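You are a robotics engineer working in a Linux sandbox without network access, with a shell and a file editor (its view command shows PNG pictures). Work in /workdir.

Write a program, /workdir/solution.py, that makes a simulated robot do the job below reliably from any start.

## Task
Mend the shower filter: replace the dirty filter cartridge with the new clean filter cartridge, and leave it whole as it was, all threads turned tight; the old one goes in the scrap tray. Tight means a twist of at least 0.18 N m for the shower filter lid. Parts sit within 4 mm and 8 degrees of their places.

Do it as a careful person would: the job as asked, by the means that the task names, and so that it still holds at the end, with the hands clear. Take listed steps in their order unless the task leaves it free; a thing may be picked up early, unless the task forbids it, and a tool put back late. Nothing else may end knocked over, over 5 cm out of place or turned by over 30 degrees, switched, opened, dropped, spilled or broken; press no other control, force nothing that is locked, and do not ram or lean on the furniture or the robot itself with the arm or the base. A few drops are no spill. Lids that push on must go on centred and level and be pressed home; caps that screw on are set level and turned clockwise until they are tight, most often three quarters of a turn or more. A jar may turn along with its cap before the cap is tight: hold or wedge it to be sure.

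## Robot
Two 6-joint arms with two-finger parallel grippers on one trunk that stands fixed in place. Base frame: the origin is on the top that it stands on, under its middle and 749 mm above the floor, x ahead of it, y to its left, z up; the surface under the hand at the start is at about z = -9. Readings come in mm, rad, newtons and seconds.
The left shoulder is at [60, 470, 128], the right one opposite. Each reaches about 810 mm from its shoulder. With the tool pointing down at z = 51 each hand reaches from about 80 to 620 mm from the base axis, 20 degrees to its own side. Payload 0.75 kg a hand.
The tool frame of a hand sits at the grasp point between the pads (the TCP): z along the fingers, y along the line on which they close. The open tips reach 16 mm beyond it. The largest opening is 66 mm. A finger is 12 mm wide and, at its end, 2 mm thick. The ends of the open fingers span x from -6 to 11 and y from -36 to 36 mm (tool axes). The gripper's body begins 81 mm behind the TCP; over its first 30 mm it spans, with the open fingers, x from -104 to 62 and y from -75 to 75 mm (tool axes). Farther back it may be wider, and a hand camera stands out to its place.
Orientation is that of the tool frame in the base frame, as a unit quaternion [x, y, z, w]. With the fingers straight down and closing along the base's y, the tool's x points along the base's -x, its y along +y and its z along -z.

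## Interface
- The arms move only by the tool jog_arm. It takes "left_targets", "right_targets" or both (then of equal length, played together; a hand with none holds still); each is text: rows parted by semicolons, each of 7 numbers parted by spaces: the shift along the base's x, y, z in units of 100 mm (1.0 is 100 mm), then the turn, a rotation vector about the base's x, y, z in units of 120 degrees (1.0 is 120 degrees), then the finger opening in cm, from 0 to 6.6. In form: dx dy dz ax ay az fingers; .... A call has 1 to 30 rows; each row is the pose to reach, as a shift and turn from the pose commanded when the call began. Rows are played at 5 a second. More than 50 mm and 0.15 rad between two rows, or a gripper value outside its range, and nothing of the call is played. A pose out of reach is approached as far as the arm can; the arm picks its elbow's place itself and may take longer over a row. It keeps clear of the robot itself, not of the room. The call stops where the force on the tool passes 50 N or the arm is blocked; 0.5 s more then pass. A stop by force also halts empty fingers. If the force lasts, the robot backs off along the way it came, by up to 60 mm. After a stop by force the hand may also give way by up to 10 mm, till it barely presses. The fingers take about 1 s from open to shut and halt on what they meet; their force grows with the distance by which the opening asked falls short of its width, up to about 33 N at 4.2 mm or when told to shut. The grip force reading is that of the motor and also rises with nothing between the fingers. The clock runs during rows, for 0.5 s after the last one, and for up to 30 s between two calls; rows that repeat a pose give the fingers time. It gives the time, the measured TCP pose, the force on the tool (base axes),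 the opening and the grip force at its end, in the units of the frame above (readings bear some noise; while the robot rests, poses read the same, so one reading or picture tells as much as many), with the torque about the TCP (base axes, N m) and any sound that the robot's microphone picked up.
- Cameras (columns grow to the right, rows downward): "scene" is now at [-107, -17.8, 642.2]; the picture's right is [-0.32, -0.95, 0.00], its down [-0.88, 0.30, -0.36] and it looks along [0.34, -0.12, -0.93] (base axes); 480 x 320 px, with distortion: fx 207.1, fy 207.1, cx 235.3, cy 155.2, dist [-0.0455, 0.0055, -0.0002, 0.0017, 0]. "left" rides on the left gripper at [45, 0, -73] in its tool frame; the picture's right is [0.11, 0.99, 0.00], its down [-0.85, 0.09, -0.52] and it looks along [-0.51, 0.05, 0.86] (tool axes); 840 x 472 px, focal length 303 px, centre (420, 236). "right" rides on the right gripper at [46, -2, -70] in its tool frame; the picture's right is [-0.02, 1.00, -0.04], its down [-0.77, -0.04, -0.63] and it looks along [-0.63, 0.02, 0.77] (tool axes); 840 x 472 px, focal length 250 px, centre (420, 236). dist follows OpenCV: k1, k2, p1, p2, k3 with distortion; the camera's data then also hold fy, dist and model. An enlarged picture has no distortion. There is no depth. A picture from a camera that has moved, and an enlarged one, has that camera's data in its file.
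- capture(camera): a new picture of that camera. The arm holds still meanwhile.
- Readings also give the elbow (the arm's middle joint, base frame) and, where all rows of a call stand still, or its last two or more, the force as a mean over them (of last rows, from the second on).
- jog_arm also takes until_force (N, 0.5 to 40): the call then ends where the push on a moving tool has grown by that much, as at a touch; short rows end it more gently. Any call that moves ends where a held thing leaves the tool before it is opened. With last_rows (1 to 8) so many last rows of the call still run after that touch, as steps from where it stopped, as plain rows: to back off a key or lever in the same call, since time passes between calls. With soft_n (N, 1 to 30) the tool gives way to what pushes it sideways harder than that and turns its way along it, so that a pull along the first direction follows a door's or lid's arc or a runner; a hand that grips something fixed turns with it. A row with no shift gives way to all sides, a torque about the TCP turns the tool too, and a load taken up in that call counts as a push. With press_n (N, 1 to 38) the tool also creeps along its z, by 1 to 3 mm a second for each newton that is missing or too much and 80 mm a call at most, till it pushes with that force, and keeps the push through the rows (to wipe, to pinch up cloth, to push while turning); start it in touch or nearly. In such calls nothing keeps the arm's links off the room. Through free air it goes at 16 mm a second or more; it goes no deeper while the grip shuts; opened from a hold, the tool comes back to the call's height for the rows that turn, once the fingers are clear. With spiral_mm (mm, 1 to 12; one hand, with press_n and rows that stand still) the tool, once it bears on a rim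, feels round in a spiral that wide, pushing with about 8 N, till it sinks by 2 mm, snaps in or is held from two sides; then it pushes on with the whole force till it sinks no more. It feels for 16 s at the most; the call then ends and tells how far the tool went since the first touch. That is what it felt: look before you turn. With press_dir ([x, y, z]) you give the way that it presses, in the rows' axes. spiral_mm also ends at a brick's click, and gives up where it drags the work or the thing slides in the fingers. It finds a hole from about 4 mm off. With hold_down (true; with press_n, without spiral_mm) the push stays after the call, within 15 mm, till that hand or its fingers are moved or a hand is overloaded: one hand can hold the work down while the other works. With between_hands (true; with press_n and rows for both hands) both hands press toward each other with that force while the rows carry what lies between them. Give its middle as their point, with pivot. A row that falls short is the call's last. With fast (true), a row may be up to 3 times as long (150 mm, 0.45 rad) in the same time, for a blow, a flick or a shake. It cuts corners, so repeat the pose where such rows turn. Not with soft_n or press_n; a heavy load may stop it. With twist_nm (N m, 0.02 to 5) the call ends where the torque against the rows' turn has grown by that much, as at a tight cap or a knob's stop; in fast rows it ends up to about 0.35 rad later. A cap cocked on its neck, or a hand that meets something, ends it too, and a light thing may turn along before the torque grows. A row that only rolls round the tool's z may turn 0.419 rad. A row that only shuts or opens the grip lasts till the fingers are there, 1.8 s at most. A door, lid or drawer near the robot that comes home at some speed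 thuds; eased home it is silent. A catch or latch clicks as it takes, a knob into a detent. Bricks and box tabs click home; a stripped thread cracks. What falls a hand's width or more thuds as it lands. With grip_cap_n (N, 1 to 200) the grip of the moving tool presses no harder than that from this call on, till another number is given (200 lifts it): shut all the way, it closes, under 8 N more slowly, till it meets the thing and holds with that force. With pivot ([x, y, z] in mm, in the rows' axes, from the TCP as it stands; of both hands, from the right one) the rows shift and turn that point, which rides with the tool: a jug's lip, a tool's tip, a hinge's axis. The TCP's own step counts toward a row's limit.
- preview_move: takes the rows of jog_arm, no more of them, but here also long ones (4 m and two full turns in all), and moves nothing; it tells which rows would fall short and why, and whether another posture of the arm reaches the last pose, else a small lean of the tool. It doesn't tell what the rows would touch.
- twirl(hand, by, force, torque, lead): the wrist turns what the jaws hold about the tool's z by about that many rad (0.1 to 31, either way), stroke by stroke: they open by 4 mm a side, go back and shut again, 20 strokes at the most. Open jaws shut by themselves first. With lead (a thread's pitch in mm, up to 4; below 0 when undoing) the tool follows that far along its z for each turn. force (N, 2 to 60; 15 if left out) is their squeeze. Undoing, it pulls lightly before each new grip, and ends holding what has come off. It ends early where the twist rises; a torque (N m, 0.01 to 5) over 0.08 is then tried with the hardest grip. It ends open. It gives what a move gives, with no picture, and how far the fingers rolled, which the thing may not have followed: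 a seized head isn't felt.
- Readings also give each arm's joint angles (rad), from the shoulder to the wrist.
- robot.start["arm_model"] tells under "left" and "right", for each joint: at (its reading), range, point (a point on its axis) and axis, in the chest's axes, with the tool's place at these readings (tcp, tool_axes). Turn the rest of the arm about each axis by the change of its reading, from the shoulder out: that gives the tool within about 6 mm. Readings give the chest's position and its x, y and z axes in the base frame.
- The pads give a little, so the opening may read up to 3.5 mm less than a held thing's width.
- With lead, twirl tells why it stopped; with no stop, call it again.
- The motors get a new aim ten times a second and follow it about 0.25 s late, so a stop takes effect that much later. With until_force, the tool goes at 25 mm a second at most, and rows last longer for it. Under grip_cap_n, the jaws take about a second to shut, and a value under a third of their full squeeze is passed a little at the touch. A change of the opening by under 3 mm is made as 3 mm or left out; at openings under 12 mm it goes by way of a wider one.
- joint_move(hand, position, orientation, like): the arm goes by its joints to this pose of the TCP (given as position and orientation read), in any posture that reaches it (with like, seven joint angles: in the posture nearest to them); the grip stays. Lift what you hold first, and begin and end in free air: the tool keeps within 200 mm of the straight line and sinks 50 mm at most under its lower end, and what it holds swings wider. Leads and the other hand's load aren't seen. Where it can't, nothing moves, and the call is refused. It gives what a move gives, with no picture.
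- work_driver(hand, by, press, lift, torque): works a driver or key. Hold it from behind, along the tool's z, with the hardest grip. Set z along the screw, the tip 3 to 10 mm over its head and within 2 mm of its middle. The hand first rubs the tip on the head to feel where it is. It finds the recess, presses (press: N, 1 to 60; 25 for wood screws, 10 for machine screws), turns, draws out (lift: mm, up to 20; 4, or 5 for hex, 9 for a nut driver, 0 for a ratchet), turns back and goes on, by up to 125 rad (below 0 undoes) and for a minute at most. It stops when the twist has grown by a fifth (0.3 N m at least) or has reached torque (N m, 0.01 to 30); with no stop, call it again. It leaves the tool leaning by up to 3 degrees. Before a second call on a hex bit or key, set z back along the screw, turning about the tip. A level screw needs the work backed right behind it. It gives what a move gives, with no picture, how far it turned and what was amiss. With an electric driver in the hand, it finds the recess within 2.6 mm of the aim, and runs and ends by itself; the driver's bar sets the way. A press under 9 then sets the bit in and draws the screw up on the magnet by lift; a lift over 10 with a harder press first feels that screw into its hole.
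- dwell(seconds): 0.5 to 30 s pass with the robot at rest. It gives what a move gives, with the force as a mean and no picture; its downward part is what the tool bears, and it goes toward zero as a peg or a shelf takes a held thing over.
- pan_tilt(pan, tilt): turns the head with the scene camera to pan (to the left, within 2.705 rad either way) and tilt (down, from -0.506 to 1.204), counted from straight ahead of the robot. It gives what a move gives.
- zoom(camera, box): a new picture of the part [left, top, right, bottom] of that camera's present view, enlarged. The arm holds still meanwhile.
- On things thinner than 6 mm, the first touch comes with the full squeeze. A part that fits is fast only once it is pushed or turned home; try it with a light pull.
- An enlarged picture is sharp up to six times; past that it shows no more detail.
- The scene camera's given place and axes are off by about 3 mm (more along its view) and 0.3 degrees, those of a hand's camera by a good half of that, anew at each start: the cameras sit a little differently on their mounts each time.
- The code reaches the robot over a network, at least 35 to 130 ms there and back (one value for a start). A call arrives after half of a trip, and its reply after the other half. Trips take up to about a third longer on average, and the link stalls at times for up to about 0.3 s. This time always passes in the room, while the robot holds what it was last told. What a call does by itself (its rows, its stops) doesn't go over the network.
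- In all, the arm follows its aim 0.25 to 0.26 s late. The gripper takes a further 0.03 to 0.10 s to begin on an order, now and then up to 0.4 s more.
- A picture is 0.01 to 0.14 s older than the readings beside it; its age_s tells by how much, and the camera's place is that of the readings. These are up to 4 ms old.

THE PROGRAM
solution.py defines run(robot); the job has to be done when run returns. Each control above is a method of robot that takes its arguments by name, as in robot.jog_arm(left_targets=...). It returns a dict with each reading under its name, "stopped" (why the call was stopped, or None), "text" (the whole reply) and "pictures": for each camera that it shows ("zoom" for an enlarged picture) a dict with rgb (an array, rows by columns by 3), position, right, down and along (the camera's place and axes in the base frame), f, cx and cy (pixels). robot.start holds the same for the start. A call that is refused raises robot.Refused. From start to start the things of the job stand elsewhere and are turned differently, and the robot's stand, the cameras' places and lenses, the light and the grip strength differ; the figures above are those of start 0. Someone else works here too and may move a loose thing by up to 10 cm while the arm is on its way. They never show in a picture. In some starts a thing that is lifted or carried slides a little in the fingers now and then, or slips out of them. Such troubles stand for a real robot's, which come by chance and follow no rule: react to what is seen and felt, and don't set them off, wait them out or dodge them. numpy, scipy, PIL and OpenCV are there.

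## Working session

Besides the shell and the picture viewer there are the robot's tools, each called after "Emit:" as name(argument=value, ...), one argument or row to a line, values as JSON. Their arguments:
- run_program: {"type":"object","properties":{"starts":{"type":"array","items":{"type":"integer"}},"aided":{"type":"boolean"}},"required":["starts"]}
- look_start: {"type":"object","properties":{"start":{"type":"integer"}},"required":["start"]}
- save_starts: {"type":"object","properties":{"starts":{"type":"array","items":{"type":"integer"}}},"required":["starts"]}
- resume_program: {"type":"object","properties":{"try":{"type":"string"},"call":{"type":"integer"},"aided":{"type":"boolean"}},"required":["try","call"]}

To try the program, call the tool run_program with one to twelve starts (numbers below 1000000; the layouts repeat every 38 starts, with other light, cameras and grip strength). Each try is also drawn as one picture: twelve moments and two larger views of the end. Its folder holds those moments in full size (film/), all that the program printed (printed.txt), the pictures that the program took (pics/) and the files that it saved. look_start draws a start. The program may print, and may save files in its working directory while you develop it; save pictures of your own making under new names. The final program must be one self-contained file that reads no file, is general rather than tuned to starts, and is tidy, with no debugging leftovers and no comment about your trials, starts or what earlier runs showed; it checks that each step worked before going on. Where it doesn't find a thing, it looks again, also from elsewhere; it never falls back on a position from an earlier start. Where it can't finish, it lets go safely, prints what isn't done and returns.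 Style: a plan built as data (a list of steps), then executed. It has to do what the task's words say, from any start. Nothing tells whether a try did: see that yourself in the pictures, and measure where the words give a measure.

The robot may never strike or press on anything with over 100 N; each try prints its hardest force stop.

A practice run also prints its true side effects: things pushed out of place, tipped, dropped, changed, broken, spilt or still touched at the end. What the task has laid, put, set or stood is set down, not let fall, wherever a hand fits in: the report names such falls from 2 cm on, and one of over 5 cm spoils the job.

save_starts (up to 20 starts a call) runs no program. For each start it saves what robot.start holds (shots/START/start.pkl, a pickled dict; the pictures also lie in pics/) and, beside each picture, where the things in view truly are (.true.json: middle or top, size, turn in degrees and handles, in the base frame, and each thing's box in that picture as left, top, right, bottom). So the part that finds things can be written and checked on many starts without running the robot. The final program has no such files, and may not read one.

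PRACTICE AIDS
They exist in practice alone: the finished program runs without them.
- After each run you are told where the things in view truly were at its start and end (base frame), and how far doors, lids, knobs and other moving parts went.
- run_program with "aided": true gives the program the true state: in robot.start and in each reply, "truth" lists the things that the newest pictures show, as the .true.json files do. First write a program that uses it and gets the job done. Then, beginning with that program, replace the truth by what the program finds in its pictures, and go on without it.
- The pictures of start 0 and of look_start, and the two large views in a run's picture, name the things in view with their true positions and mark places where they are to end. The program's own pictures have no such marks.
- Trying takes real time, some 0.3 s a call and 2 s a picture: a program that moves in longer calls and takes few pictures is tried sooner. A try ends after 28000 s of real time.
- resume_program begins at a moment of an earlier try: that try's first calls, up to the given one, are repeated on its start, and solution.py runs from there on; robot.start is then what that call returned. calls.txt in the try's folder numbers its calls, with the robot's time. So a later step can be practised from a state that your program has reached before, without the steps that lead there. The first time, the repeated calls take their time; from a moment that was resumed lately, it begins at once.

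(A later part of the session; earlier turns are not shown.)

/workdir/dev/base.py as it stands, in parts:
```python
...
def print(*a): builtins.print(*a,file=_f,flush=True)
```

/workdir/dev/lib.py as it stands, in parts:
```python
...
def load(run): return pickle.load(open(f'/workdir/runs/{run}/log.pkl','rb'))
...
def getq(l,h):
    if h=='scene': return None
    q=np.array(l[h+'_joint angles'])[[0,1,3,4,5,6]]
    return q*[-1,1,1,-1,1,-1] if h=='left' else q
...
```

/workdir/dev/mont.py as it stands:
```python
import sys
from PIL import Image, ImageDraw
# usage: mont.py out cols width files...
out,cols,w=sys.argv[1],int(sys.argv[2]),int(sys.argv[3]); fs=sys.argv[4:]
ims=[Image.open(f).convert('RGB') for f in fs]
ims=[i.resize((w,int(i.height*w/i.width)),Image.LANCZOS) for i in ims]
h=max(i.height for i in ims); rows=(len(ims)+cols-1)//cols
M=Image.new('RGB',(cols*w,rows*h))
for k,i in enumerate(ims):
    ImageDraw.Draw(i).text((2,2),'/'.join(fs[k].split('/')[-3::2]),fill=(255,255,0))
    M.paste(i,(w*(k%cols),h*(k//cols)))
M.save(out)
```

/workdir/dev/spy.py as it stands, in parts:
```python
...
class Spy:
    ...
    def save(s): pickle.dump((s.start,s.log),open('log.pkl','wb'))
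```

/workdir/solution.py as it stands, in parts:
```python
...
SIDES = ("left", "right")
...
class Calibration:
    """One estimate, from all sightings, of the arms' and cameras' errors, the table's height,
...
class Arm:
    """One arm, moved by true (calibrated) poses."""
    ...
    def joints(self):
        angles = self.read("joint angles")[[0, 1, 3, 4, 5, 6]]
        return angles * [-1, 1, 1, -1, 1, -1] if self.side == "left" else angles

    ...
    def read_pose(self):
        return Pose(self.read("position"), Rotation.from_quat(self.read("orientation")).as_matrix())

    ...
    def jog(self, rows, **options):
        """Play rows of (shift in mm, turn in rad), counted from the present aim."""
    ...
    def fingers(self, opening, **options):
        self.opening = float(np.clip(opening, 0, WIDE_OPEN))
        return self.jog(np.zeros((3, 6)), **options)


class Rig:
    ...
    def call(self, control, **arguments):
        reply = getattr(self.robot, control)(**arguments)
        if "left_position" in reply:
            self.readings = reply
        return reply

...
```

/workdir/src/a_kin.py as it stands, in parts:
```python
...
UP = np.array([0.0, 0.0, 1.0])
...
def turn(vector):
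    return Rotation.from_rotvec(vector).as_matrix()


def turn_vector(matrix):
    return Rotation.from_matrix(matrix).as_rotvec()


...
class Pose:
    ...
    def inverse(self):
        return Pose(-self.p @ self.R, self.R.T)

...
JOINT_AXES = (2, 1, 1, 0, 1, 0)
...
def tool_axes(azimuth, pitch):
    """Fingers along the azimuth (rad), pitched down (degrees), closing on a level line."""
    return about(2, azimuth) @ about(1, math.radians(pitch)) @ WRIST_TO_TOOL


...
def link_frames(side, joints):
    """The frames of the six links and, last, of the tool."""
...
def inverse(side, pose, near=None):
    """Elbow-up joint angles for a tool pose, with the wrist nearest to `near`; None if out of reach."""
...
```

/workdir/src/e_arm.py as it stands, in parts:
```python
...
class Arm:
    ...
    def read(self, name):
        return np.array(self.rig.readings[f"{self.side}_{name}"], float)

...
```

View /workdir/dev/v.png

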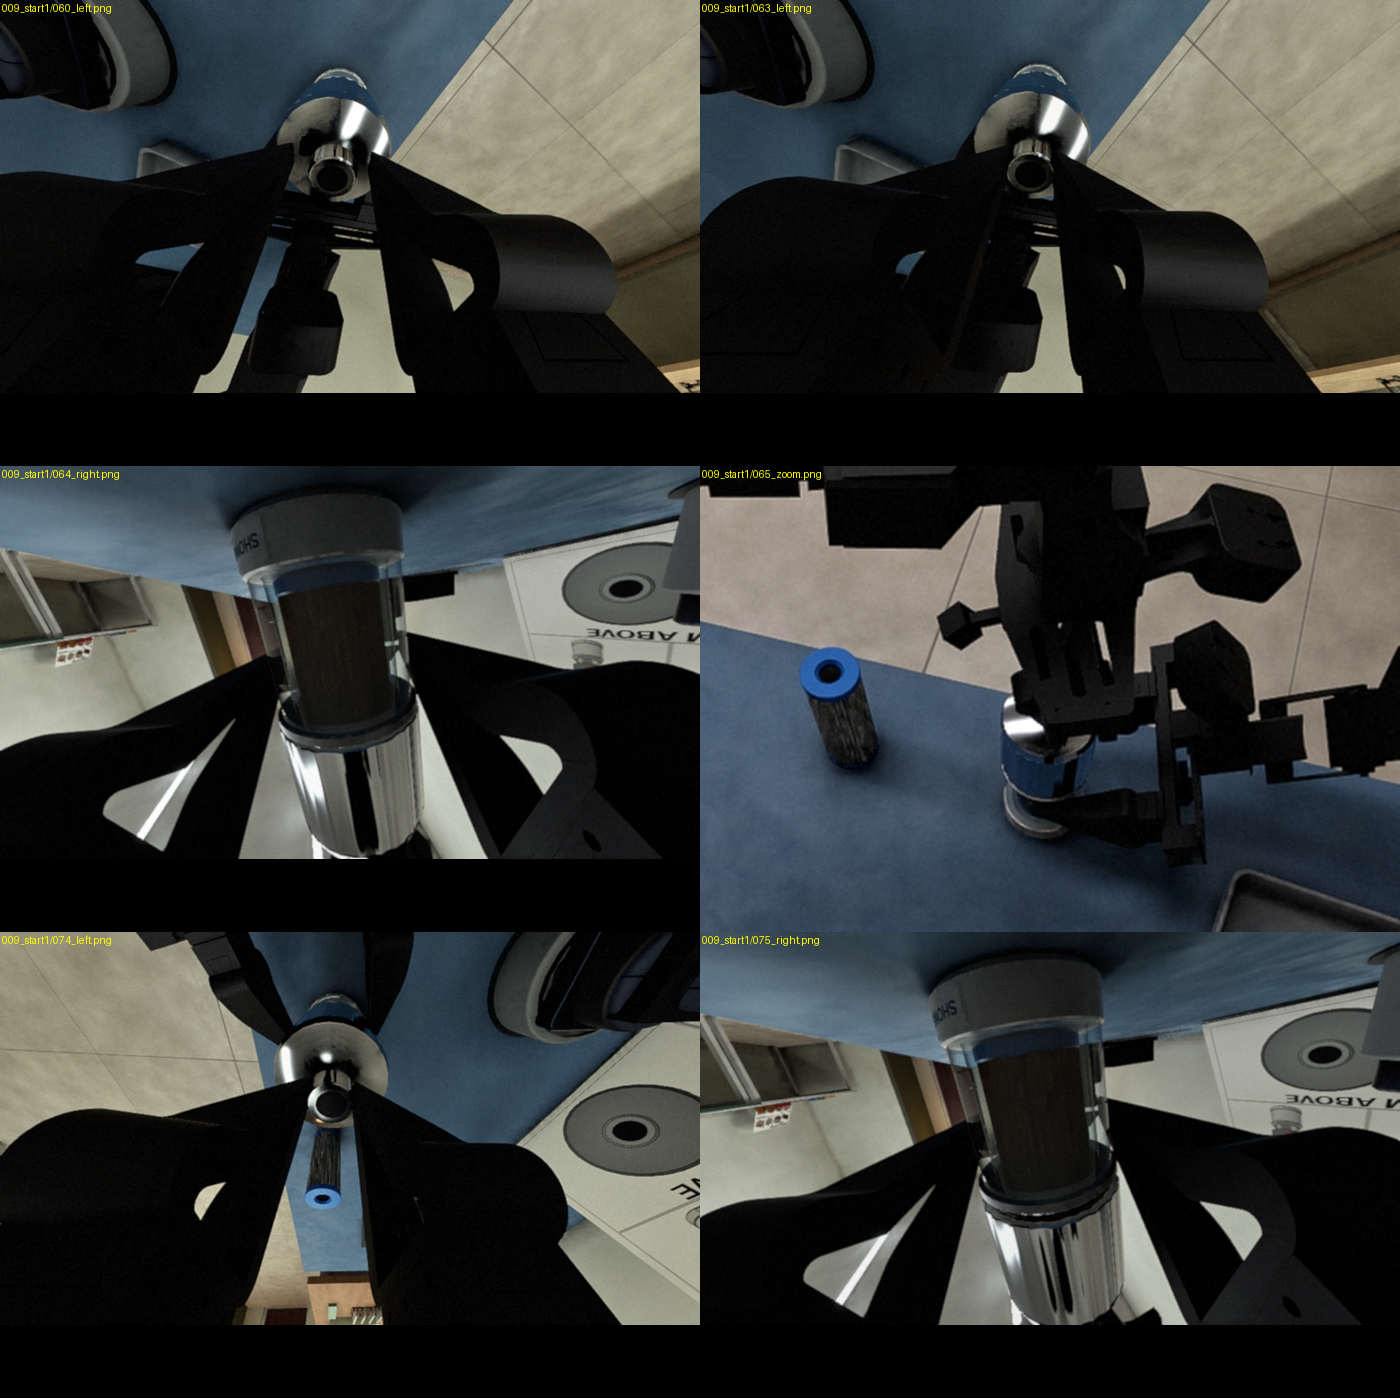

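```bash
cd /workdir && cat > dev/exp2.py <<'EOF'
def run(robot):
    robot=Spy(robot)
    try: main(robot)
    finally: robot.save()
class Rig0(Rig):
    def __init__(self, robot):
        self.robot, self.readings = robot, robot.start
        self.calibration = Calibration()
        self.arms = {side: Arm(self, side) for side in SIDES}
def roll(A,ang,lift=0,step=0.4,**o):
    z=A.read_pose.R[:,2]; n=int(math.ceil(abs(ang)/step))
    return A.jog([np.r_[-z*lift,z*ang]*(i+1)/n for i in range(n)],**o)
def main(robot):
    rig=Rig0(robot); L,R=rig.arms['left'],rig.arms['right']; L.opening=R.opening=0
    rig.call('dwell',seconds=0.5)
    for k in range(4):
        L.fingers(34); roll(L,L.joints[5]*-1+2.7); L.fingers(0)
        for i in range(3):
            roll(L,-1.8,lift=1.8/6.283*2)
        rig.call('capture',camera='right')
    L.jog([[0,0,i*2,0,0,0] for i in range(1,6)])
    rig.call('capture',camera='right')
    L.jog([[0,0,i*5,0,0,0] for i in range(1,11)])
    rig.call('capture',camera='right'); rig.call('capture',camera='left'); rig.call('zoom',camera='scene',box=[200,90,320,170])
EOF
cat src/[a-e]_*.py dev/spy.py dev/exp2.py > solution.py
```

```text
(no output)
```

Emit:
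resume_program(
  try="009_start1",
  call=51,
  aided=true,
)

```text
start 1: the program ran to its end; ended at 116 s after 35 calls; force stops 0; side effects: sf body is still touched; picture: runs/010_start1/film.png
truly, at the start (base frame, mm): shower filter housing middle [200.0, 39.0, 41.0], turned 75.0 degrees; clean filter cartridge middle [222.0, 189.0, 50.0], turned 126.0 degrees; shower filter lid middle [200.0, 39.0, 108.0], turned -173.0 degrees; dirty filter cartridge middle [200.0, 39.0, 65.0], turned 75.0 degrees; scrap tray top [88.0, -157.0, 3.0], turned 80.0 degrees; scrap tray middle [88.0, -157.0, 13.0], turned 80.0 degrees
truly, at the end (base frame, mm): shower filter housing middle [202.0, 41.0, 47.0], turned 78.0 degrees; clean filter cartridge middle [222.0, 189.0, 50.0], turned 126.0 degrees; shower filter lid middle [198.0, 60.0, 113.0], turned 41.0 degrees; dirty filter cartridge middle [201.0, 48.0, 70.0], turned 78.0 degrees; scrap tray top [88.0, -157.0, 3.0], turned 80.0 degrees; scrap tray middle [88.0, -157.0, 13.0], turned 80.0 degrees; leaflet middle [-220.0, 69.0, 132.0], turned 72.0 degrees
```

```bash
cd /workdir && cat runs/010_start1/out.txt; ls runs/010_start1/pics/*.png | tail -8
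```

```text
1 dwell seconds=0.5
2 jog_a  L n3 d(0.0 0.0 0.0) r0 -> (206.2 44.7 148.3) q6 -0.03 F(-2 4 -1) Tz 0.04 w33.6 g0
3 jog_a  L n7 d(0.0 -0.0 0.0) r153 -> (204.7 43.3 148.1) q6 -2.69 F(-4 11 -3) Tz 0.07 w33.6 g0
4 jog_a  L n3 d(0.0 0.0 0.0) r0 -> (206.5 44.6 148.0) q6 -2.69 F(-4 10 -0) Tz 0.14 w19.5 g33
5 jog_a  L n5 d(0.0 -0.0 0.6) r103 -> (206.2 43.9 149.1) q6 -0.91 F(-4 11 0) Tz -0.10 w19.8 g33 | housi 201,40,41 y75 t1 | lid 201,39,109 y-70 t1 | dirty 201,40,65 y75 t1
6 jog_a  L n5 d(0.0 -0.1 0.6) r103 -> (205.6 42.8 150.2) q6 0.90 F(-4 12 -0) Tz -0.11 w19.8 g33 | lid 200,39,110 y35 t1 | dirty 201,40,66 y75 t1
7 jog_a  L n5 d(0.0 -0.1 0.6) r103 -> (205.7 42.6 151.1) q6 2.71 F(-3 12 -2) Tz -0.17 w19.5 g33 | housi 201,40,42 y75 t1 | lid 200,39,111 y140 t1
8 captu camera=right | lid 201,39,111 y140 t1
9 jog_a  L n3 d(0.0 0.0 0.0) r0 -> (203.2 41.8 151.7) q6 2.71 F(-1 1 0) Tz 0.02 w33.6 g0 | lid 202,38,111 y140 t1 | dirty 202,40,66 y75 t1
10 jog_a  L n14 d(0.0 -0.0 0.0) r310 -> (213.6 40.2 150.2) q6 -2.67 F(7 -16 5) Tz 0.14 w33.6 g0 | housi 200,41,42 y75 t2 | lid 199,43,111 y75 t2 | dirty 199,42,66 y75 t2
11 jog_a  L n3 d(0.0 0.0 0.0) r0 -> (211.8 40.9 151.6) q6 -2.69 F(5 -10 4) Tz 0.02 w0.0 g26 | housi 198,42,43 y75 t3 | lid 196,45,111 y78 t3 | dirty 197,43,67 y76 t3
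12 jog_a  L n5 d(-0.0 -0.1 0.6) r103 -> (214.8 45.2 152.3) q6 -0.90 F(1 9 -1) Tz -0.10 w0.0 g26 | housi 198,42,42 y76 t3
13 jog_a  L n5 d(-0.0 -0.1 0.6) r103 -> (219.4 49.4 155.5) q6 0.90 F(-0 17 1) Tz -0.17 w0.0 g26 | housi 196,41,42 y76 t2 | lid 195,40,111 y78 t2 | dirty 196,41,66 y77 t2
14 jog_a  L n5 d(-0.0 -0.1 0.6) r103 -> (216.7 47.4 155.9) q6 2.72 F(-0 14 0) Tz -0.09 w0.0 g25 | housi 197,41,42 y76 t2 | lid 196,39,111 y65 t2 | dirty 197,40,66 y76 t2
15 captu camera=right
16 jog_a  L n3 d(0.0 0.0 0.0) r0 -> (229.2 50.5 157.5) q6 2.72 F(5 -3 3) Tz 0.03 w33.3 g0 | housi 195,42,42 y76 t2 | lid 193,42,111 y66 t2 | dirty 194,42,66 y77 t2
17 jog_a  L n14 d(-0.0 -0.0 0.0) r311 -> (205.6 39.5 150.1) q6 -2.68 F(-0 -5 2) Tz 0.06 w33.9 g0 | housi 195,43,46 y78 t12 | lid 192,57,113 y62 t12 | dirty 194,48,69 y78 t12
18 jog_a  L n3 d(0.0 0.0 0.0) r0 -> (205.8 38.0 152.1) q6 -2.68 F(2 -9 4) Tz 0.04 w0.0 g26 | housi 195,43,46 y78 t13 | lid 191,59,113 y60 t13 | dirty 193,49,69 y78 t13
19 jog_a  L n5 d(-0.0 -0.1 0.6) r103 -> (206.2 42.5 153.2) q6 -0.90 F(-2 11 -2) Tz -0.06 w0.0 g26
20 jog_a  L n5 d(-0.0 -0.1 0.6) r103 -> (207.9 43.1 154.4) q6 0.90 F(-3 15 -3) Tz -0.13 w0.0 g26 | lid 191,58,113 y60 t13
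21 jog_a  L n5 d(-0.1 -0.2 0.5) r103 -> (206.6 44.2 154.8) q6 2.70 F(-3 15 -3) Tz -0.07 w0.0 g26 | housi 195,43,46 y78 t12 | lid 192,57,113 y61 t12 | dirty 194,48,69 y78 t12
22 captu camera=right
23 jog_a  L n3 d(0.0 0.0 0.0) r0 -> (210.8 43.5 156.2) q6 2.71 F(2 -4 1) Tz 0.02 w33.9 g0 | housi 194,43,46 y78 t13 | lid 190,58,113 y40 t13 | dirty 193,49,69 y78 t13
24 jog_a  L n14 d(-0.0 -0.0 0.0) r310 -> (207.0 38.8 151.0) q6 -2.68 F(2 -12 3) Tz 0.05 w33.9 g0 | housi 202,41,47 y78 t15 | lid 198,59,113 y40 t16 | dirty 201,48,70 y78 t15
25 jog_a  L n3 d(0.0 0.0 0.0) r0 -> (205.6 38.2 153.1) q6 -2.69 F(2 -8 3) Tz 0.05 w0.0 g26 | housi 202,41,47 y78 t17 | lid 198,61,113 y40 t17 | dirty 201,49,70 y78 t17
26 jog_a  L n5 d(-0.1 -0.2 0.5) r103 -> (207.2 42.4 154.6) q6 -0.91 F(-3 15 -3) Tz -0.12 w0.0 g26
27 jog_a  L n5 d(-0.1 -0.2 0.5) r103 -> (207.5 42.3 154.7) q6 0.90 F(-3 15 -2) Tz -0.14 w0.0 g26 | lid 198,61,113 y41 t17
28 jog_a  L n5 d(-0.1 -0.2 0.5) r103 -> (207.0 42.0 155.7) q6 2.69 F(-2 13 -2) Tz -0.08 w0.0 g26 | housi 202,41,47 y78 t16 | lid 198,60,113 y41 t16 | dirty 201,48,70 y78 t16
29 captu camera=right
30 jog_a  L n5 d(0.0 0.0 10.0) r0 -> (206.6 41.0 163.9) q6 2.70 F(-3 16 -4) Tz 0.03 w0.0 g26
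31 captu camera=right
32 jog_a  L n10 d(0.0 0.0 50.0) r0 -> (206.5 40.0 213.8) q6 2.64 F(-4 19 -7) Tz 0.07 w0.0 g25
33 captu camera=right
34 captu camera=left
35 zoom camera=scene
runs/010_start1/pics/072_right.png
runs/010_start1/pics/081_right.png
runs/010_start1/pics/090_right.png
runs/010_start1/pics/099_right.png
runs/010_start1/pics/101_right.png
runs/010_start1/pics/104_right.png
runs/010_start1/pics/105_left.png
runs/010_start1/pics/106_zoom.png
```

```bash
cd /workdir && python -c "
import pickle
st,log=pickle.load(open('runs/010_start1/log.pkl','rb'))
for i,l in enumerate(log[:18]):
    print(i+1,l[3]['t'],l[3]['left_joint angles'],l[3]['right_joint angles'],l[3]['right_position'])
print(log[9][2]['text'])
"; python dev/mont.py dev/v.png 2 700 runs/010_start1/pics/{072_right,081_right,105_left,106_zoom}.png
```

```text
1 65.7 [1.241, 0.346, 0.0, 1.365, -0.003, 1.454, -0.03] [1.094, 0.513, 0.0, 2.059, 2.229, 0.853, -2.672] [187.2, 37.1, 46.5]
2 67.0 [1.241, 0.346, 0.0, 1.365, -0.002, 1.456, -0.03] [1.094, 0.513, 0.0, 2.059, 2.229, 0.855, -2.672] [187.2, 37.1, 46.5]
3 69.0 [1.239, 0.379, 0.0, 1.318, 0.009, 1.511, -2.691] [1.094, 0.513, 0.0, 2.059, 2.229, 0.855, -2.672] [187.2, 37.2, 46.5]
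4 70.4 [1.237, 0.38, 0.0, 1.316, 0.003, 1.518, -2.695] [1.094, 0.513, 0.0, 2.059, 2.229, 0.855, -2.672] [187.2, 37.1, 46.5]
5 72.0 [1.251, 0.4, 0.0, 1.283, -0.024, 1.557, -0.906] [1.094, 0.513, 0.0, 2.056, 2.222, 0.853, -2.67] [187.1, 37.6, 46.8]
6 73.5 [1.255, 0.422, 0.0, 1.246, -0.03, 1.597, 0.901] [1.094, 0.513, 0.0, 2.056, 2.22, 0.853, -2.672] [186.8, 37.9, 47.0]
7 75.2 [1.262, 0.445, 0.0, 1.208, -0.044, 1.641, 2.705] [1.096, 0.513, 0.0, 2.054, 2.22, 0.852, -2.67] [186.8, 38.1, 47.1]
8 75.2 [1.262, 0.445, 0.0, 1.208, -0.044, 1.641, 2.705] [1.096, 0.513, 0.0, 2.054, 2.22, 0.852, -2.67] [186.8, 38.1, 47.1]
9 77.1 [1.265, 0.45, 0.0, 1.199, -0.038, 1.651, 2.709] [1.094, 0.513, 0.0, 2.054, 2.222, 0.852, -2.66] [187.5, 38.0, 47.1]
10 80.5 [1.255, 0.466, 0.0, 1.178, -0.065, 1.653, -2.67] [1.098, 0.513, 0.0, 2.053, 2.222, 0.85, -2.667] [185.8, 38.9, 47.2]
11 82.1 [1.258, 0.463, 0.0, 1.18, -0.065, 1.656, -2.688] [1.101, 0.513, 0.0, 2.051, 2.22, 0.852, -2.672] [183.8, 39.8, 47.9]
12 83.7 [1.257, 0.463, 0.0, 1.18, -0.08, 1.672, -0.895] [1.101, 0.513, 0.0, 2.051, 2.218, 0.852, -2.67] [183.8, 39.7, 47.8]
13 85.2 [1.257, 0.469, 0.0, 1.164, -0.106, 1.707, 0.904] [1.103, 0.515, 0.0, 2.051, 2.21, 0.852, -2.672] [182.4, 39.3, 47.1]
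14 86.8 [1.276, 0.485, 0.0, 1.14, -0.136, 1.73, 2.717] [1.101, 0.515, 0.0, 2.053, 2.215, 0.853, -2.665] [183.5, 39.0, 47.3]
15 86.8 [1.276, 0.485, 0.0, 1.14, -0.136, 1.73, 2.717] [1.101, 0.515, 0.0, 2.053, 2.215, 0.853, -2.665] [183.5, 39.0, 47.3]
16 90.0 [1.251, 0.483, 0.0, 1.136, -0.147, 1.724, 2.723] [1.107, 0.515, 0.0, 2.053, 2.217, 0.85, -2.676] [181.3, 39.9, 47.3]
17 93.3 [1.306, 0.504, 0.0, 1.129, -0.141, 1.724, -2.679] [1.11, 0.515, 0.0, 2.046, 2.222, 0.853, -2.656] [180.8, 42.3, 49.8]
18 94.9 [1.306, 0.497, 0.0, 1.129, -0.14, 1.716, -2.684] [1.112, 0.515, 0.0, 2.046, 2.225, 0.853, -2.662] [180.5, 42.7, 50.1]
t: 80.5
left_position: [213.6, 40.2, 150.2]
left_orientation: [0.921, -0.381, -0.026, -0.08]
left_ft_force: [7.2, -15.9, 5.2]
left_wrist_torque: [0.05, -0.02, 0.14]
left_gripper_width: 33.6
left_grip_force: 0.3
left_joint angles: [1.255, 0.466, 0.0, 1.178, -0.065, 1.653, -2.67]
left_elbow: [118.1, 290.9, 368.8]
right_position: [185.8, 38.9, 47.2]
right_orientation: [0.626, -0.51, -0.458, -0.371]
right_ft_force: [-2.4, -0.6, 1.4]
right_wrist_torque: [0.01, -0.17, -0.03]
right_gripper_width: 54.4
right_grip_force: 32.3
right_joint angles: [1.098, 0.513, 0.0, 2.053, 2.222, 0.85, -2.667]
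right_elbow: [151.0, -293.0, 360.1]
left joints allow a turn about the tool's z of: [0.349, -5.76]
chest position: [0.0, -0.1, 128.0]
chest axes: [[1.0, 0.0, 0.0], [0.0, 1.0, 0.0], [0.0, 0.0, 1.0]]
head pan, tilt: [0.176, 1.178]
```

View /workdir/dev/v.png

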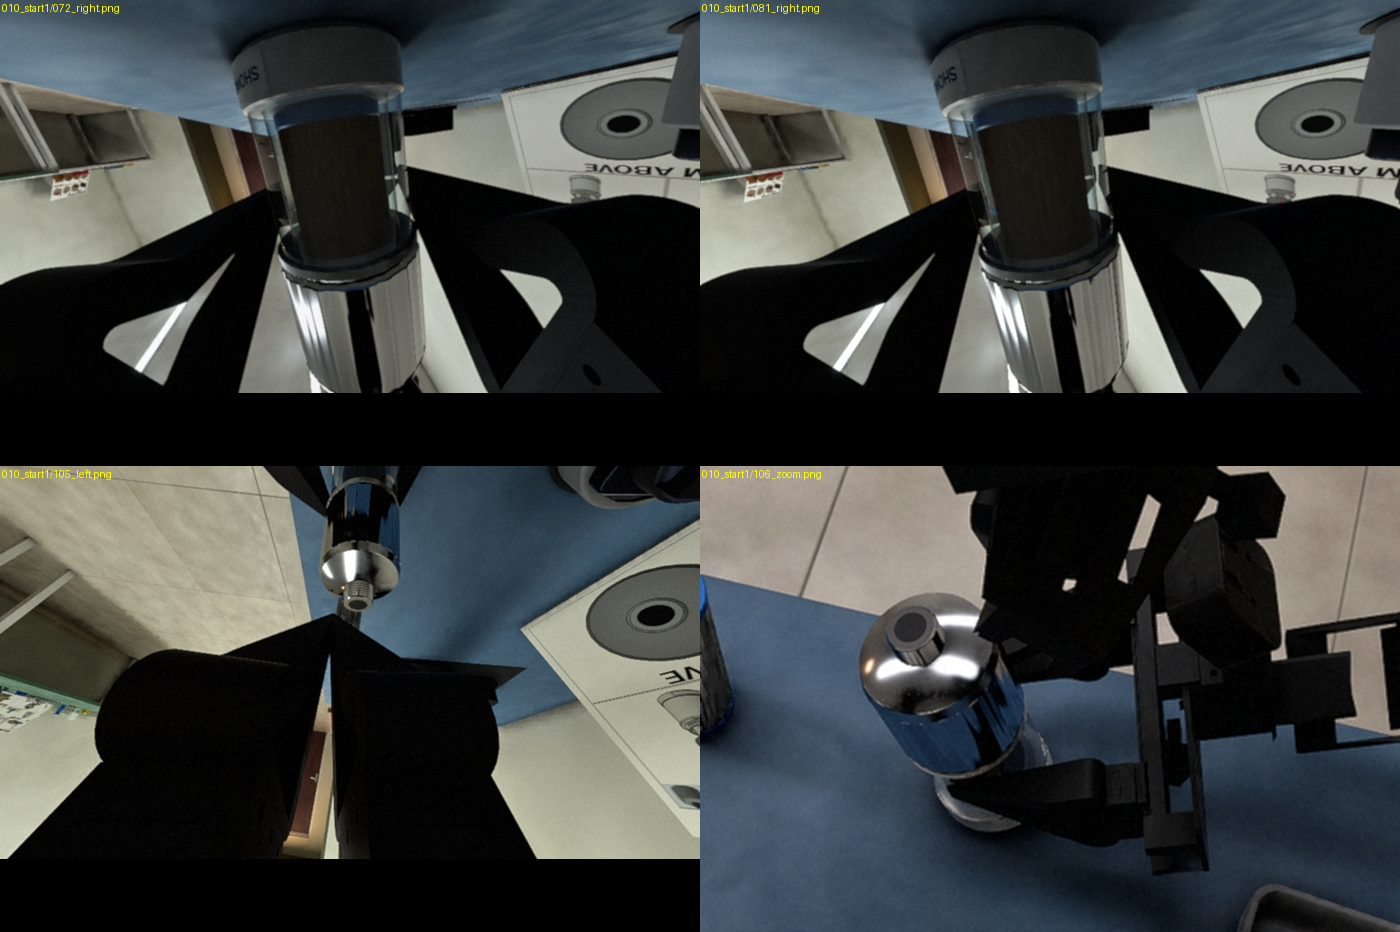

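```bash
cd /workdir && cat dev/ctl.py | head -50; ls runs/*/log.pkl; python - <<'EOF'
import pickle,glob
for f in sorted(glob.glob('/workdir/runs/*/log.pkl')):
    d=pickle.load(open(f,'rb'))
    print(f,type(d),len(d), len(d[1]) if len(d)==2 else '', [type(x) for x in (d[1][0] if len(d)==2 else d[0])])
EOF
```

```text
exec(open('/workdir/dev/lib.py').read())
ims=[]
for run,h in (('006_start1','left'),('006_start9','left'),('005_start0','right')):
    st,log=load(run); rd=lambda l:Pose(np.array(l[h+'_position']),Rotation.from_quat(l[h+'_orientation']).as_matrix())
    cmd=rd(st); D=[]
    for n,k,r,l in log:
        if h+'_targets' not in k: continue
        if any('reach' in a for a in r): print('reach',[ (a,r[a]) for a in r if 'reach' in a]); break
        row=np.array(k[h+'_targets'].split(';')[-1].split(),float)
        cmd=Pose(cmd.p+100*row[:3],turn(np.radians(120*row[3:6]))@cmd.R)
        q=getq(l,h); qc=inverse(h,cmd,q); qm=inverse(h,rd(l),q)
        if qc is None or qm is None or abs(q[4])<.3: continue
        F=link_frames(h,q); W=np.array(l[h+'_ft_force']+l[h+'_wrist_torque'])
        tau=[(np.cross(F[6].p-f.p,W[:3])/1000+W[3:])@f.R[:,a] for f,a in zip(F,JOINT_AXES)]
        m=[.8,.79,.32,.41,.12,.7]; com=np.array([[0,0,0],[20,0,226],[105,0,0],[51,0,0],[47,0,10],[100,0,20]])
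        g=[sum(np.cross(F[j].apply(com[j])-F[i].p,[0,0,-9.81e-3*m[j]])@F[i].R[:,JOINT_AXES[i]] for j in range(i,6)) for i in range(6)]
        D.append((np.degrees(qc-qm),tau,g))
    e,tau,g=map(np.array,zip(*D)); print(run,len(e))
    for j in range(6):
        A=np.c_[tau[:,j],g[:,j],np.ones(len(e))]; c=np.linalg.lstsq(A,e[:,j],rcond=1e-6)[0]
        print(j,'lag pct',np.percentile(e[:,j],[5,25,50,75,95]),'tau pct',np.percentile(tau[:,j],[5,25,50,75,95]),'fit',c,'res %.3f'%(A@c-e[:,j]).std())
runs/005_start0/log.pkl
runs/006_start1/log.pkl
runs/006_start12/log.pkl
runs/006_start39/log.pkl
runs/006_start9/log.pkl
runs/007_start1/log.pkl
runs/009_start1/log.pkl
runs/010_start1/log.pkl
/workdir/runs/005_start0/log.pkl <class 'tuple'> 2 138 [<class 'str'>, <class 'dict'>, <class 'dict'>, <class 'dict'>]
/workdir/runs/006_start1/log.pkl <class 'tuple'> 2 107 [<class 'str'>, <class 'dict'>, <class 'dict'>, <class 'dict'>]
/workdir/runs/006_start12/log.pkl <class 'tuple'> 2 98 [<class 'str'>, <class 'dict'>, <class 'dict'>, <class 'dict'>]
/workdir/runs/006_start39/log.pkl <class 'tuple'> 2 107 [<class 'str'>, <class 'dict'>, <class 'dict'>, <class 'dict'>]
/workdir/runs/006_start9/log.pkl <class 'tuple'> 2 98 [<class 'str'>, <class 'dict'>, <class 'dict'>, <class 'dict'>]
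/workdir/runs/007_start1/log.pkl <class 'tuple'> 2 39 [<class 'str'>, <class 'dict'>, <class 'dict'>, <class 'dict'>]
/workdir/runs/009_start1/log.pkl <class 'tuple'> 2 60 [<class 'str'>, <class 'dict'>, <class 'dict'>, <class 'dict'>]
/workdir/runs/010_start1/log.pkl <class 'tuple'> 2 35 [<class 'str'>, <class 'dict'>, <class 'dict'>, <class 'dict'>]
```

```bash
cd /workdir && python dev/ctl.py; python - <<'EOF'
exec(open('/workdir/dev/lib.py').read())
for s in range(0,38,3):
    st=pickle.load(open(f'/workdir/shots/{s}/start.pkl','rb'))
    print(s,[ (st[h+'_position'],st[h+'_orientation']) for h in SIDES])
EOF
```

```text
reach [('left hand out of reach, approached as far as the arm can', "row 1 (row 1: the arm can't take that pose from this posture; short by 6.0 mm and 0.035 rad)")]
006_start1 12
0 lag pct [-0.87 -0.65 -0.46 -0.32 -0.21] tau pct [-0.55 -0.1   0.02  0.28  0.33] fit [-0.38  0.   -0.51] res 0.209
1 lag pct [-0.47 -0.3   0.3   0.77  0.94] tau pct [-1.37 -1.16 -0.33 -0.06  0.94] fit [-0.39  0.49 -1.93] res 0.343
2 lag pct [-0.44  0.24  0.39  0.54  0.68] tau pct [-2.86 -2.36 -1.51 -0.48  3.45] fit [-0.11  0.1  -0.19] res 0.288
3 lag pct [0.6  0.77 0.83 0.92 1.07] tau pct [-0.25 -0.04  0.07  0.13  0.22] fit [-0.26  1.48  0.81] res 0.121
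4 lag pct [-1.56 -0.73 -0.46 -0.29 -0.07] tau pct [-1.62 -1.41 -0.15  0.12  1.69] fit [ -0.31 -16.07   1.92] res 0.412
5 lag pct [-1.04 -0.8  -0.59 -0.4  -0.13] tau pct [-0.12 -0.06  0.01  0.06  0.07] fit [ -2.94 -13.55  -0.56] res 0.231
reach [('left hand out of reach, approached as far as the arm can', "row 1 (row 1: the arm can't take that pose from this posture; short by 5.0 mm and 0.035 rad)")]
006_start9 12
0 lag pct [-1.14 -0.96 -0.8  -0.61 -0.57] tau pct [-0.32 -0.05  0.03  0.2   0.47] fit [-0.65  0.   -0.78] res 0.141
1 lag pct [-0.46 -0.31  0.38  1.03  1.18] tau pct [-0.95 -0.69 -0.02  0.21  1.14] fit [-0.55  0.78 -2.79] res 0.357
2 lag pct [-0.34 -0.14  0.3   0.71  0.91] tau pct [-2.16 -1.83 -0.95 -0.04  2.83] fit [-0.11  1.53 -5.45] res 0.280
3 lag pct [0.92 1.07 1.17 1.28 1.42] tau pct [-0.19 -0.05  0.02  0.12  0.33] fit [-0.13 -0.41  1.19] res 0.161
4 lag pct [-1.93 -1.   -0.85 -0.67 -0.45] tau pct [-1.33 -1.22 -0.07  0.21  1.38] fit [ -0.35 -18.98   2.06] res 0.388
5 lag pct [-1.41 -1.24 -1.1  -0.57 -0.45] tau pct [-0.11 -0.03  0.    0.09  0.12] fit [-1.92  3.18 -0.96] res 0.315
005_start0 20
0 lag pct [-0.83 -0.39 -0.15  0.38  0.43] tau pct [-0.46 -0.2   0.03  0.25  0.43] fit [-0.95  0.   -0.09] res 0.373
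1 lag pct [-1.13 -0.64  0.19  0.48  0.81] tau pct [-0.79 -0.4  -0.14  0.85  1.11] fit [ 0.26 -0.13  0.51] res 0.655
2 lag pct [-1.68 -0.87 -0.35  0.12  0.86] tau pct [-2.58 -1.89 -0.18  2.65  3.74] fit [-0.29 -2.02  7.41] res 0.308
3 lag pct [-0.91 -0.36 -0.28  0.53  0.84] tau pct [-0.31 -0.04  0.07  0.17  0.33] fit [ 0.46  7.01 -0.27] res 0.363
4 lag pct [-1.46 -0.26  0.02  0.22  0.71] tau pct [-1.57 -0.99  0.08  1.11  2.48] fit [ 0.27  2.89 -0.57] res 0.308
5 lag pct [-0.56 -0.4  -0.03  0.08  0.71] tau pct [-0.11 -0.07  0.04  0.09  0.1 ] fit [-1.17 25.69 -0.01] res 0.463
0 [([394.0, 468.2, 201.6], [0.001, 1.0, 0.001, -0.01]), ([301.2, -349.8, 344.4], [0.001, 1.0, -0.004, -0.009])]
3 [([394.2, 470.0, 202.3], [-0.001, 1.0, 0.001, -0.01]), ([282.1, -310.3, 354.0], [0.0, 1.0, -0.006, -0.007])]
6 [([299.6, 469.1, 314.9], [0.004, 1.0, 0.001, -0.01]), ([304.5, -392.0, 321.0], [-0.001, 1.0, -0.003, -0.009])]
9 [([319.4, 151.5, 274.1], [0.002, 1.0, 0.008, -0.005]), ([326.9, -131.5, 259.2], [-0.004, 1.0, -0.009, -0.008])]
12 [([333.9, 358.0, 286.4], [0.001, 1.0, 0.004, -0.009]), ([394.0, -470.4, 201.9], [-0.002, 1.0, -0.001, -0.011])]
15 [([303.6, 470.6, 349.5], [-0.003, 1.0, 0.001, -0.008]), ([394.6, -468.3, 202.0], [-0.004, 1.0, -0.001, -0.009])]
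18 [([328.3, 445.7, 268.9], [-0.001, 1.0, 0.001, -0.01]), ([394.5, -469.2, 201.5], [-0.002, 1.0, -0.001, -0.01])]
21 [([349.1, 51.8, 242.1], [0.003, 1.0, 0.01, -0.006]), ([307.6, -173.3, 243.2], [-0.004, 1.0, -0.009, -0.007])]
24 [([304.4, 323.1, 317.9], [0.001, 1.0, 0.005, -0.009]), ([285.7, -16.4, 228.0], [-0.005, 1.0, -0.011, -0.006])]
27 [([274.7, 397.9, 280.9], [-0.001, 1.0, 0.003, -0.008]), ([394.8, -469.2, 201.8], [0.001, 1.0, -0.001, -0.01])]
30 [([322.7, 267.4, 283.5], [0.001, 1.0, 0.007, -0.008]), ([285.5, -17.0, 236.1], [-0.007, 1.0, -0.011, -0.006])]
33 [([434.1, 386.0, 239.7], [0.001, 1.0, 0.003, -0.011]), ([285.3, -32.0, 238.3], [-0.003, 1.0, -0.01, -0.006])]
36 [([314.2, 161.6, 234.5], [0.003, 1.0, 0.009, -0.008]), ([280.3, -61.5, 275.7], [-0.005, 1.0, -0.01, -0.006])]
```

```bash
cd /workdir && cat > dev/ctl2.py <<'EOF'
exec(open('/workdir/dev/lib.py').read())
segs=[]
def rd(l,h): return Pose(np.array(l[h+'_position']),Rotation.from_quat(l[h+'_orientation']).as_matrix())
for run in ('006_start1','006_start9','006_start12','005_start0','007_start1','009_start1'):
    st,log=load(run)
    if run=='009_start1': log=log[:49]+load('010_start1')[1][2:3]
    for h in SIDES:
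        seg=[]; dp=np.zeros(3); dR=np.eye(3); first=True
        seg.append((dp,dR,st))
        for n,k,r,l in log:
            if n in('joint_move','twirl') and k['hand']==h or (h+'_targets' in k and (any('reach' in a for a in r) or r['stopped'])):
                if len(seg)>6: segs.append((run,h,first,seg))
                seg=[]; dp=np.zeros(3); dR=np.eye(3); first=False; continue
            if h+'_targets' not in k: continue
            row=np.array(k[h+'_targets'].split(';')[-1].split(),float)
            dp=dp+100*row[:3]; dR=turn(np.radians(120*row[3:6]))@dR
            if abs(getq(l,h)[4])>.3 and l[h+'_grip_force']<5: seg.append((dp,dR,l))
        if len(seg)>6: segs.append((run,h,first,seg))
def feats(q):
    F=link_frames('right',np.r_[0,q[1:]]); 
    return F[2].p[0]-60, F[4].p[0]-F[2].p[0], F[6].R[0,2], np.cross(F[6].R[:,2],-UP)@F[3].R[:,0], np.cross(F[6].R[:,2],-UP)@F[4].R[:,1]
def sag(q,c):
    a,b,d,e,f=feats(q)
    return np.radians([0,c[0]*a/300+c[1]*b/300+c[2]*d,c[3]*b/300+c[4]*d,c[5]*e,c[6]*f,0])
def res(x):
    out=[]
    for i,(run,h,first,seg) in enumerate(segs):
        o=x[7+6*i:13+6*i]; dp0,dR0,l0=seg[0]; P=rd(l0,h); P=Pose(P.p-dp0+o[:3],dR0.T@turn(o[3:])@P.R)
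        for dp,dR,l in seg:
            q=getq(l,h); qm=inverse(h,rd(l,h),q); qc=inverse(h,Pose(P.p+dp,dR@P.R),q)
            out.append(np.zeros(6) if qm is None or qc is None else np.degrees(qc-qm+sag(q,x)))
    return np.array(out).ravel()
r=least_squares(res,np.zeros(7+6*len(segs)),loss='soft_l1',f_scale=.3,max_nfev=15,x_scale=np.r_[np.ones(7),[1,1,1,.003,.003,.003]*len(segs)])
print(r.x[:7]); e=r.fun.reshape(-1,6); print(e.std(0))
k=0
for i,(run,h,first,seg) in enumerate(segs):
    o=r.x[7+6*i:13+6*i]; P=rd(seg[0][2],h)
    print(run,h,first,len(seg),o[:3],np.degrees(o[3:]),'cmd0',P.p+o[:3],np.degrees(turn_vector(turn(o[3:])@P.R@tool_axes(0,90).T)),e[k:k+len(seg)].std(0)); k+=len(seg)
EOF
time python dev/ctl2.py
```

```text
[ 0.26  0.48  0.75  0.62 -0.44  0.88  0.14]
[0.29 0.44 0.5  0.18 0.25 0.35]
006_start1 left True 7 [ 0.27 -1.2   8.8 ] [-0.84 -1.06  0.07] cmd0 [348.57 230.4  254.9 ] [-0.04 -0.37 -0.16] [0.2  0.34 0.42 0.13 0.21 0.23]
006_start1 right True 8 [-0.48 -0.63 11.05] [ 1.24 -1.09  0.4 ] cmd0 [341.22 -81.53 255.75] [ 0.08 -0.3   0.74] [0.32 0.25 0.53 0.28 0.18 0.41]
006_start9 left True 7 [0.37 0.22 9.48] [-1.19 -0.93  0.18] cmd0 [319.77 151.72 283.58] [-0.28 -0.36 -0.05] [0.17 0.29 0.33 0.15 0.24 0.16]
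006_start12 left True 7 [ 0.82 -0.14  6.02] [-0.28 -1.24  0.15] cmd0 [334.72 357.86 292.42] [ 0.18 -0.21  0.03] [0.13 0.24 0.5  0.15 0.2  0.13]
005_start0 left True 21 [1.76 0.35 6.17] [-0.01 -1.07  0.04] cmd0 [395.76 468.55 207.77] [ 0.11  0.08 -0.07] [0.27 0.33 0.43 0.11 0.33 0.37]
005_start0 right True 21 [-0.42 -0.01  4.45] [ 0.39 -0.94 -0.06] cmd0 [ 300.78 -349.81  348.85] [-0.07  0.09 -0.17] [0.36 0.43 0.62 0.11 0.26 0.41]
007_start1 right True 10 [ 1.13 -2.74 10.44] [ 1.16 -0.75  0.04] cmd0 [342.83 -83.64 255.14] [0.01 0.05 0.38] [0.14 0.48 0.57 0.27 0.27 0.4 ]
009_start1 left True 23 [-0.29 -0.14  6.54] [-0.77 -0.71 -0.11] cmd0 [348.01 231.46 252.64] [ 0.04 -0.02 -0.34] [0.27 0.49 0.46 0.16 0.2  0.36]
009_start1 right True 14 [-0.44 -2.62 11.86] [ 1.   -0.78 -0.03] cmd0 [341.26 -83.52 256.56] [-0.14  0.02  0.31] [0.39 0.59 0.46 0.21 0.23 0.29]
real	0m11.514s
user	0m12.798s
sys	0m0.144s
```

```bash
cd /workdir && python - <<'EOF'
s=open('dev/ctl2.py').read()
s=s.replace("def res(x):","""def tau(l,h):
    F=link_frames(h,getq(l,h)); W=np.array(l[h+'_ft_force']+l[h+'_wrist_torque'])
    return np.array([(np.cross(F[6].p-f.p,W[:3])/1000+W[3:])@f.R[:,a] for f,a in zip(F,JOINT_AXES)])
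for run,h,first,seg in segs:
    for dp,dR,l in seg: l[h+'tau']=tau(l,h)
def res(x):""")
s=s.replace("np.degrees(qc-qm+sag(q,x))","np.degrees(qc-qm+sag(q,x))+x[-6:]*l[h+'tau']").replace("np.zeros(7+6*len(segs))","np.zeros(13+6*len(segs))").replace("*len(segs)])","*len(segs),np.ones(6)])").replace("print(r.x[:7])","print(r.x[:7],r.x[-6:])")
s+='''
k=0
for i,(run,h,first,seg) in enumerate(segs):
    if run in('009_start1',) and h=='left':
        qp=None
        for j,(dp,dR,l) in enumerate(seg):
            q=getq(l,h)
            print(np.degrees(q-(q if qp is None else qp)).round(1),e[k+j]-r.x[-6:]*l[h+'tau'],l[h+'tau']); qp=q
    k+=len(seg)
'''
open('dev/ctl3.py','w').write(s)
EOF
python dev/ctl3.py
```

```text
[0.04 0.32 0.68 0.79 0.17 0.73 0.06] [ 0.38  0.12  0.21  0.05 -0.07  3.22]
[0.24 0.43 0.26 0.17 0.24 0.24]
006_start1 left True 7 [ 0.76 -1.16  7.29] [-0.79 -0.84  0.08] cmd0 [349.06 230.44 253.39] [ 0.02 -0.15 -0.15] [0.15 0.35 0.29 0.12 0.21 0.14]
006_start1 right True 8 [ 0.31 -0.37 10.28] [ 1.25 -1.01  0.26] cmd0 [342.01 -81.27 254.98] [ 0.1  -0.22  0.6 ] [0.31 0.22 0.34 0.29 0.19 0.36]
006_start9 left True 7 [ 0.67 -0.09  8.52] [-1.14 -0.78  0.2 ] cmd0 [320.07 151.41 282.62] [-0.23 -0.21 -0.03] [0.12 0.29 0.22 0.16 0.24 0.1 ]
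006_start12 left True 7 [1.19 0.04 4.46] [-0.25 -1.01  0.19] cmd0 [335.09 358.04 290.86] [0.21 0.03 0.08] [0.14 0.29 0.16 0.13 0.2  0.15]
005_start0 left True 21 [ 2.13 -0.46  6.37] [-0.04 -1.09 -0.01] cmd0 [396.13 467.74 207.97] [ 0.08  0.06 -0.12] [0.19 0.34 0.31 0.12 0.31 0.24]
005_start0 right True 21 [-0.06  0.76  4.35] [ 0.36 -0.92  0.01] cmd0 [ 301.14 -349.04  348.75] [-0.09  0.11 -0.1 ] [0.28 0.46 0.28 0.11 0.24 0.22]
007_start1 right True 10 [ 0.44 -0.86  9.95] [ 1.22 -0.75  0.12] cmd0 [342.14 -81.76 254.65] [0.08 0.05 0.46] [0.12 0.53 0.18 0.26 0.17 0.3 ]
009_start1 left True 23 [ 0.52 -1.42  6.44] [-0.77 -0.79  0.02] cmd0 [348.82 230.18 252.54] [ 0.03 -0.1  -0.21] [0.22 0.5  0.2  0.14 0.22 0.22]
009_start1 right True 14 [ 0.32 -1.53  9.72] [ 1.05 -0.63 -0.11] cmd0 [342.02 -82.43 254.42] [-0.1   0.17  0.24] [0.37 0.47 0.27 0.19 0.21 0.26]
[0. 0. 0. 0. 0. 0.] [-0.07 -0.07  0.03 -0.09  0.04 -0.1 ] [-0.5  -0.22  0.05 -0.28  0.21  0.02]
[ 0.3  0.   0.3 -1.1 -0.1 71.9] [ 0.36 -0.6   0.31 -0.07 -0.16  0.55] [-0.36  0.67 -0.66 -0.32 -0.94 -0.08]
[-33.4 -12.1  25.2   2.1 -44.5 -33.2] [-0.04  0.56  0.6  -0.13 -0.33  0.21] [ 0.7  -2.09 -2.16  0.27 -0.5   0.03]
[  1.3  19.  -24.6  -0.4  28.4   0.7] [ 0.23  0.5  -0.72  0.11  0.05  0.14] [-0.53  1.49  3.81 -0.24  2.07 -0.05]
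[ -0.5   9.4 -11.4   0.8  11.6 -66.8] [ 0.41  0.39 -0.96 -0.18  0.36 -0.17] [-0.36  1.56  3.81 -0.1   2.25  0.09]
[  1.6   0.6  -1.8  -2.    2.7 136.7] [ 0.19  0.16 -0.78  0.04  0.11  0.42] [-0.09  1.22  3.72 -0.11  2.32 -0.12]
[ 11.3 -36.6  33.4   1.8   0.8 -55. ] [ 0.26 -0.47  0.5   0.1   0.16 -0.12] [-0.35 -0.28 -2.77 -0.08 -1.64  0.11]
[-12.1  35.  -30.2  -0.8  -3.9 -12.7] [-0.48  0.26 -0.82 -0.15  0.38 -0.53] [0.01 0.99 3.82 0.13 2.48 0.12]
[ 0.   0.1  0.  -0.1 -0.1  0. ] [-0.51  0.19 -0.72  0.01  0.32 -0.56] [0.06 0.36 2.4  0.15 1.82 0.1 ]
[-0.2  0.1  0.7  0.  -1.8 -0.3] [-0.38  0.17  0.44 -0.35 -0.01 -0.51] [ 0.33 -1.57 -1.6   0.26 -0.36  0.1 ]
[ 0.   0.   0.7 -0.4 -0.4 -0.1] [ 0.06  0.21  0.17 -0.26  0.22 -0.35] [-0.04 -1.18 -1.75  0.15 -0.68  0.13]
[ 0.   0.2 -0.3  0.   0.5  0. ] [ 0.29  0.2  -0.54 -0.16 -0.02 -0.14] [-0.15  0.8   3.71  0.04  2.48  0.09]
[ 0.3  0.1 -0.1 -0.2 -0.2  0. ] [ 0.16 -0.1  -0.28  0.04 -0.22  0.04] [-0.89  1.08  2.35 -0.29  1.39 -0.01]
[ 0.  -0.1  1.8  0.2 -2.1  0. ] [-0.27 -0.54  0.58  0.07 -0.3  -0.02] [ 0.22 -0.93 -2.71  0.02 -1.59  0.03]
[-0.2  0.   0.3  0.2 -0.2  0. ] [-0.33 -0.82  0.42 -0.17 -0.05 -0.11] [ 0.54 -0.61 -3.08  0.16 -2.02  0.02]
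[ 0.   0.   0.  -0.1  0.1  0. ] [-0.03 -0.93 -0.26 -0.17  0.11 -0.21] [ 0.24  0.85 -0.78  0.17 -1.17 -0.03]
[ 0.1  0.   0.  -0.2  0.2  0. ] [ 0.22 -0.84 -0.66  0.06  0.11 -0.3 ] [-0.29  2.06  1.79 -0.16  0.27  0.05]
[ 0.   0.  -0.6  0.1  0.2  0. ] [ 0.24 -0.87 -0.29  0.18 -0.12 -0.38] [-0.49  1.75  1.81 -0.2   0.61  0.11]
[ 0.   0.   0.2  0.1 -0.4  0. ] [ 0.25 -1.03  0.48  0.17  0.1  -0.46] [-0.04 -0.51 -3.56 -0.05 -2.5   0.07]
[ 0.   0.   3.2  0.1 -2.7 -0.4] [ 0.23 -0.1   0.04  0.01  0.26 -0.15] [-0.56 -0.43 -0.89 -0.1  -0.52  0.11]
[ 0.   0.  -0.5 -0.1  0.5  0. ] [ 0.14  0.25 -0.53  0.   -0.16  0.12] [-0.65  1.18  3.76 -0.27  2.24 -0.08]
[ 0.   0.3  0.   0.  -0.2  0.3] [ 0.02  0.26 -0.53  0.06 -0.34  0.18] [-0.38  0.96  3.57 -0.18  2.35 -0.13]
[  0.1   1.9  -2.7  -0.6   2.8 152.5] [ 0.08  0.1  -0.43  0.27  0.08  0.87] [ 0.06  0.84  3.34 -0.02  2.13 -0.07]
```

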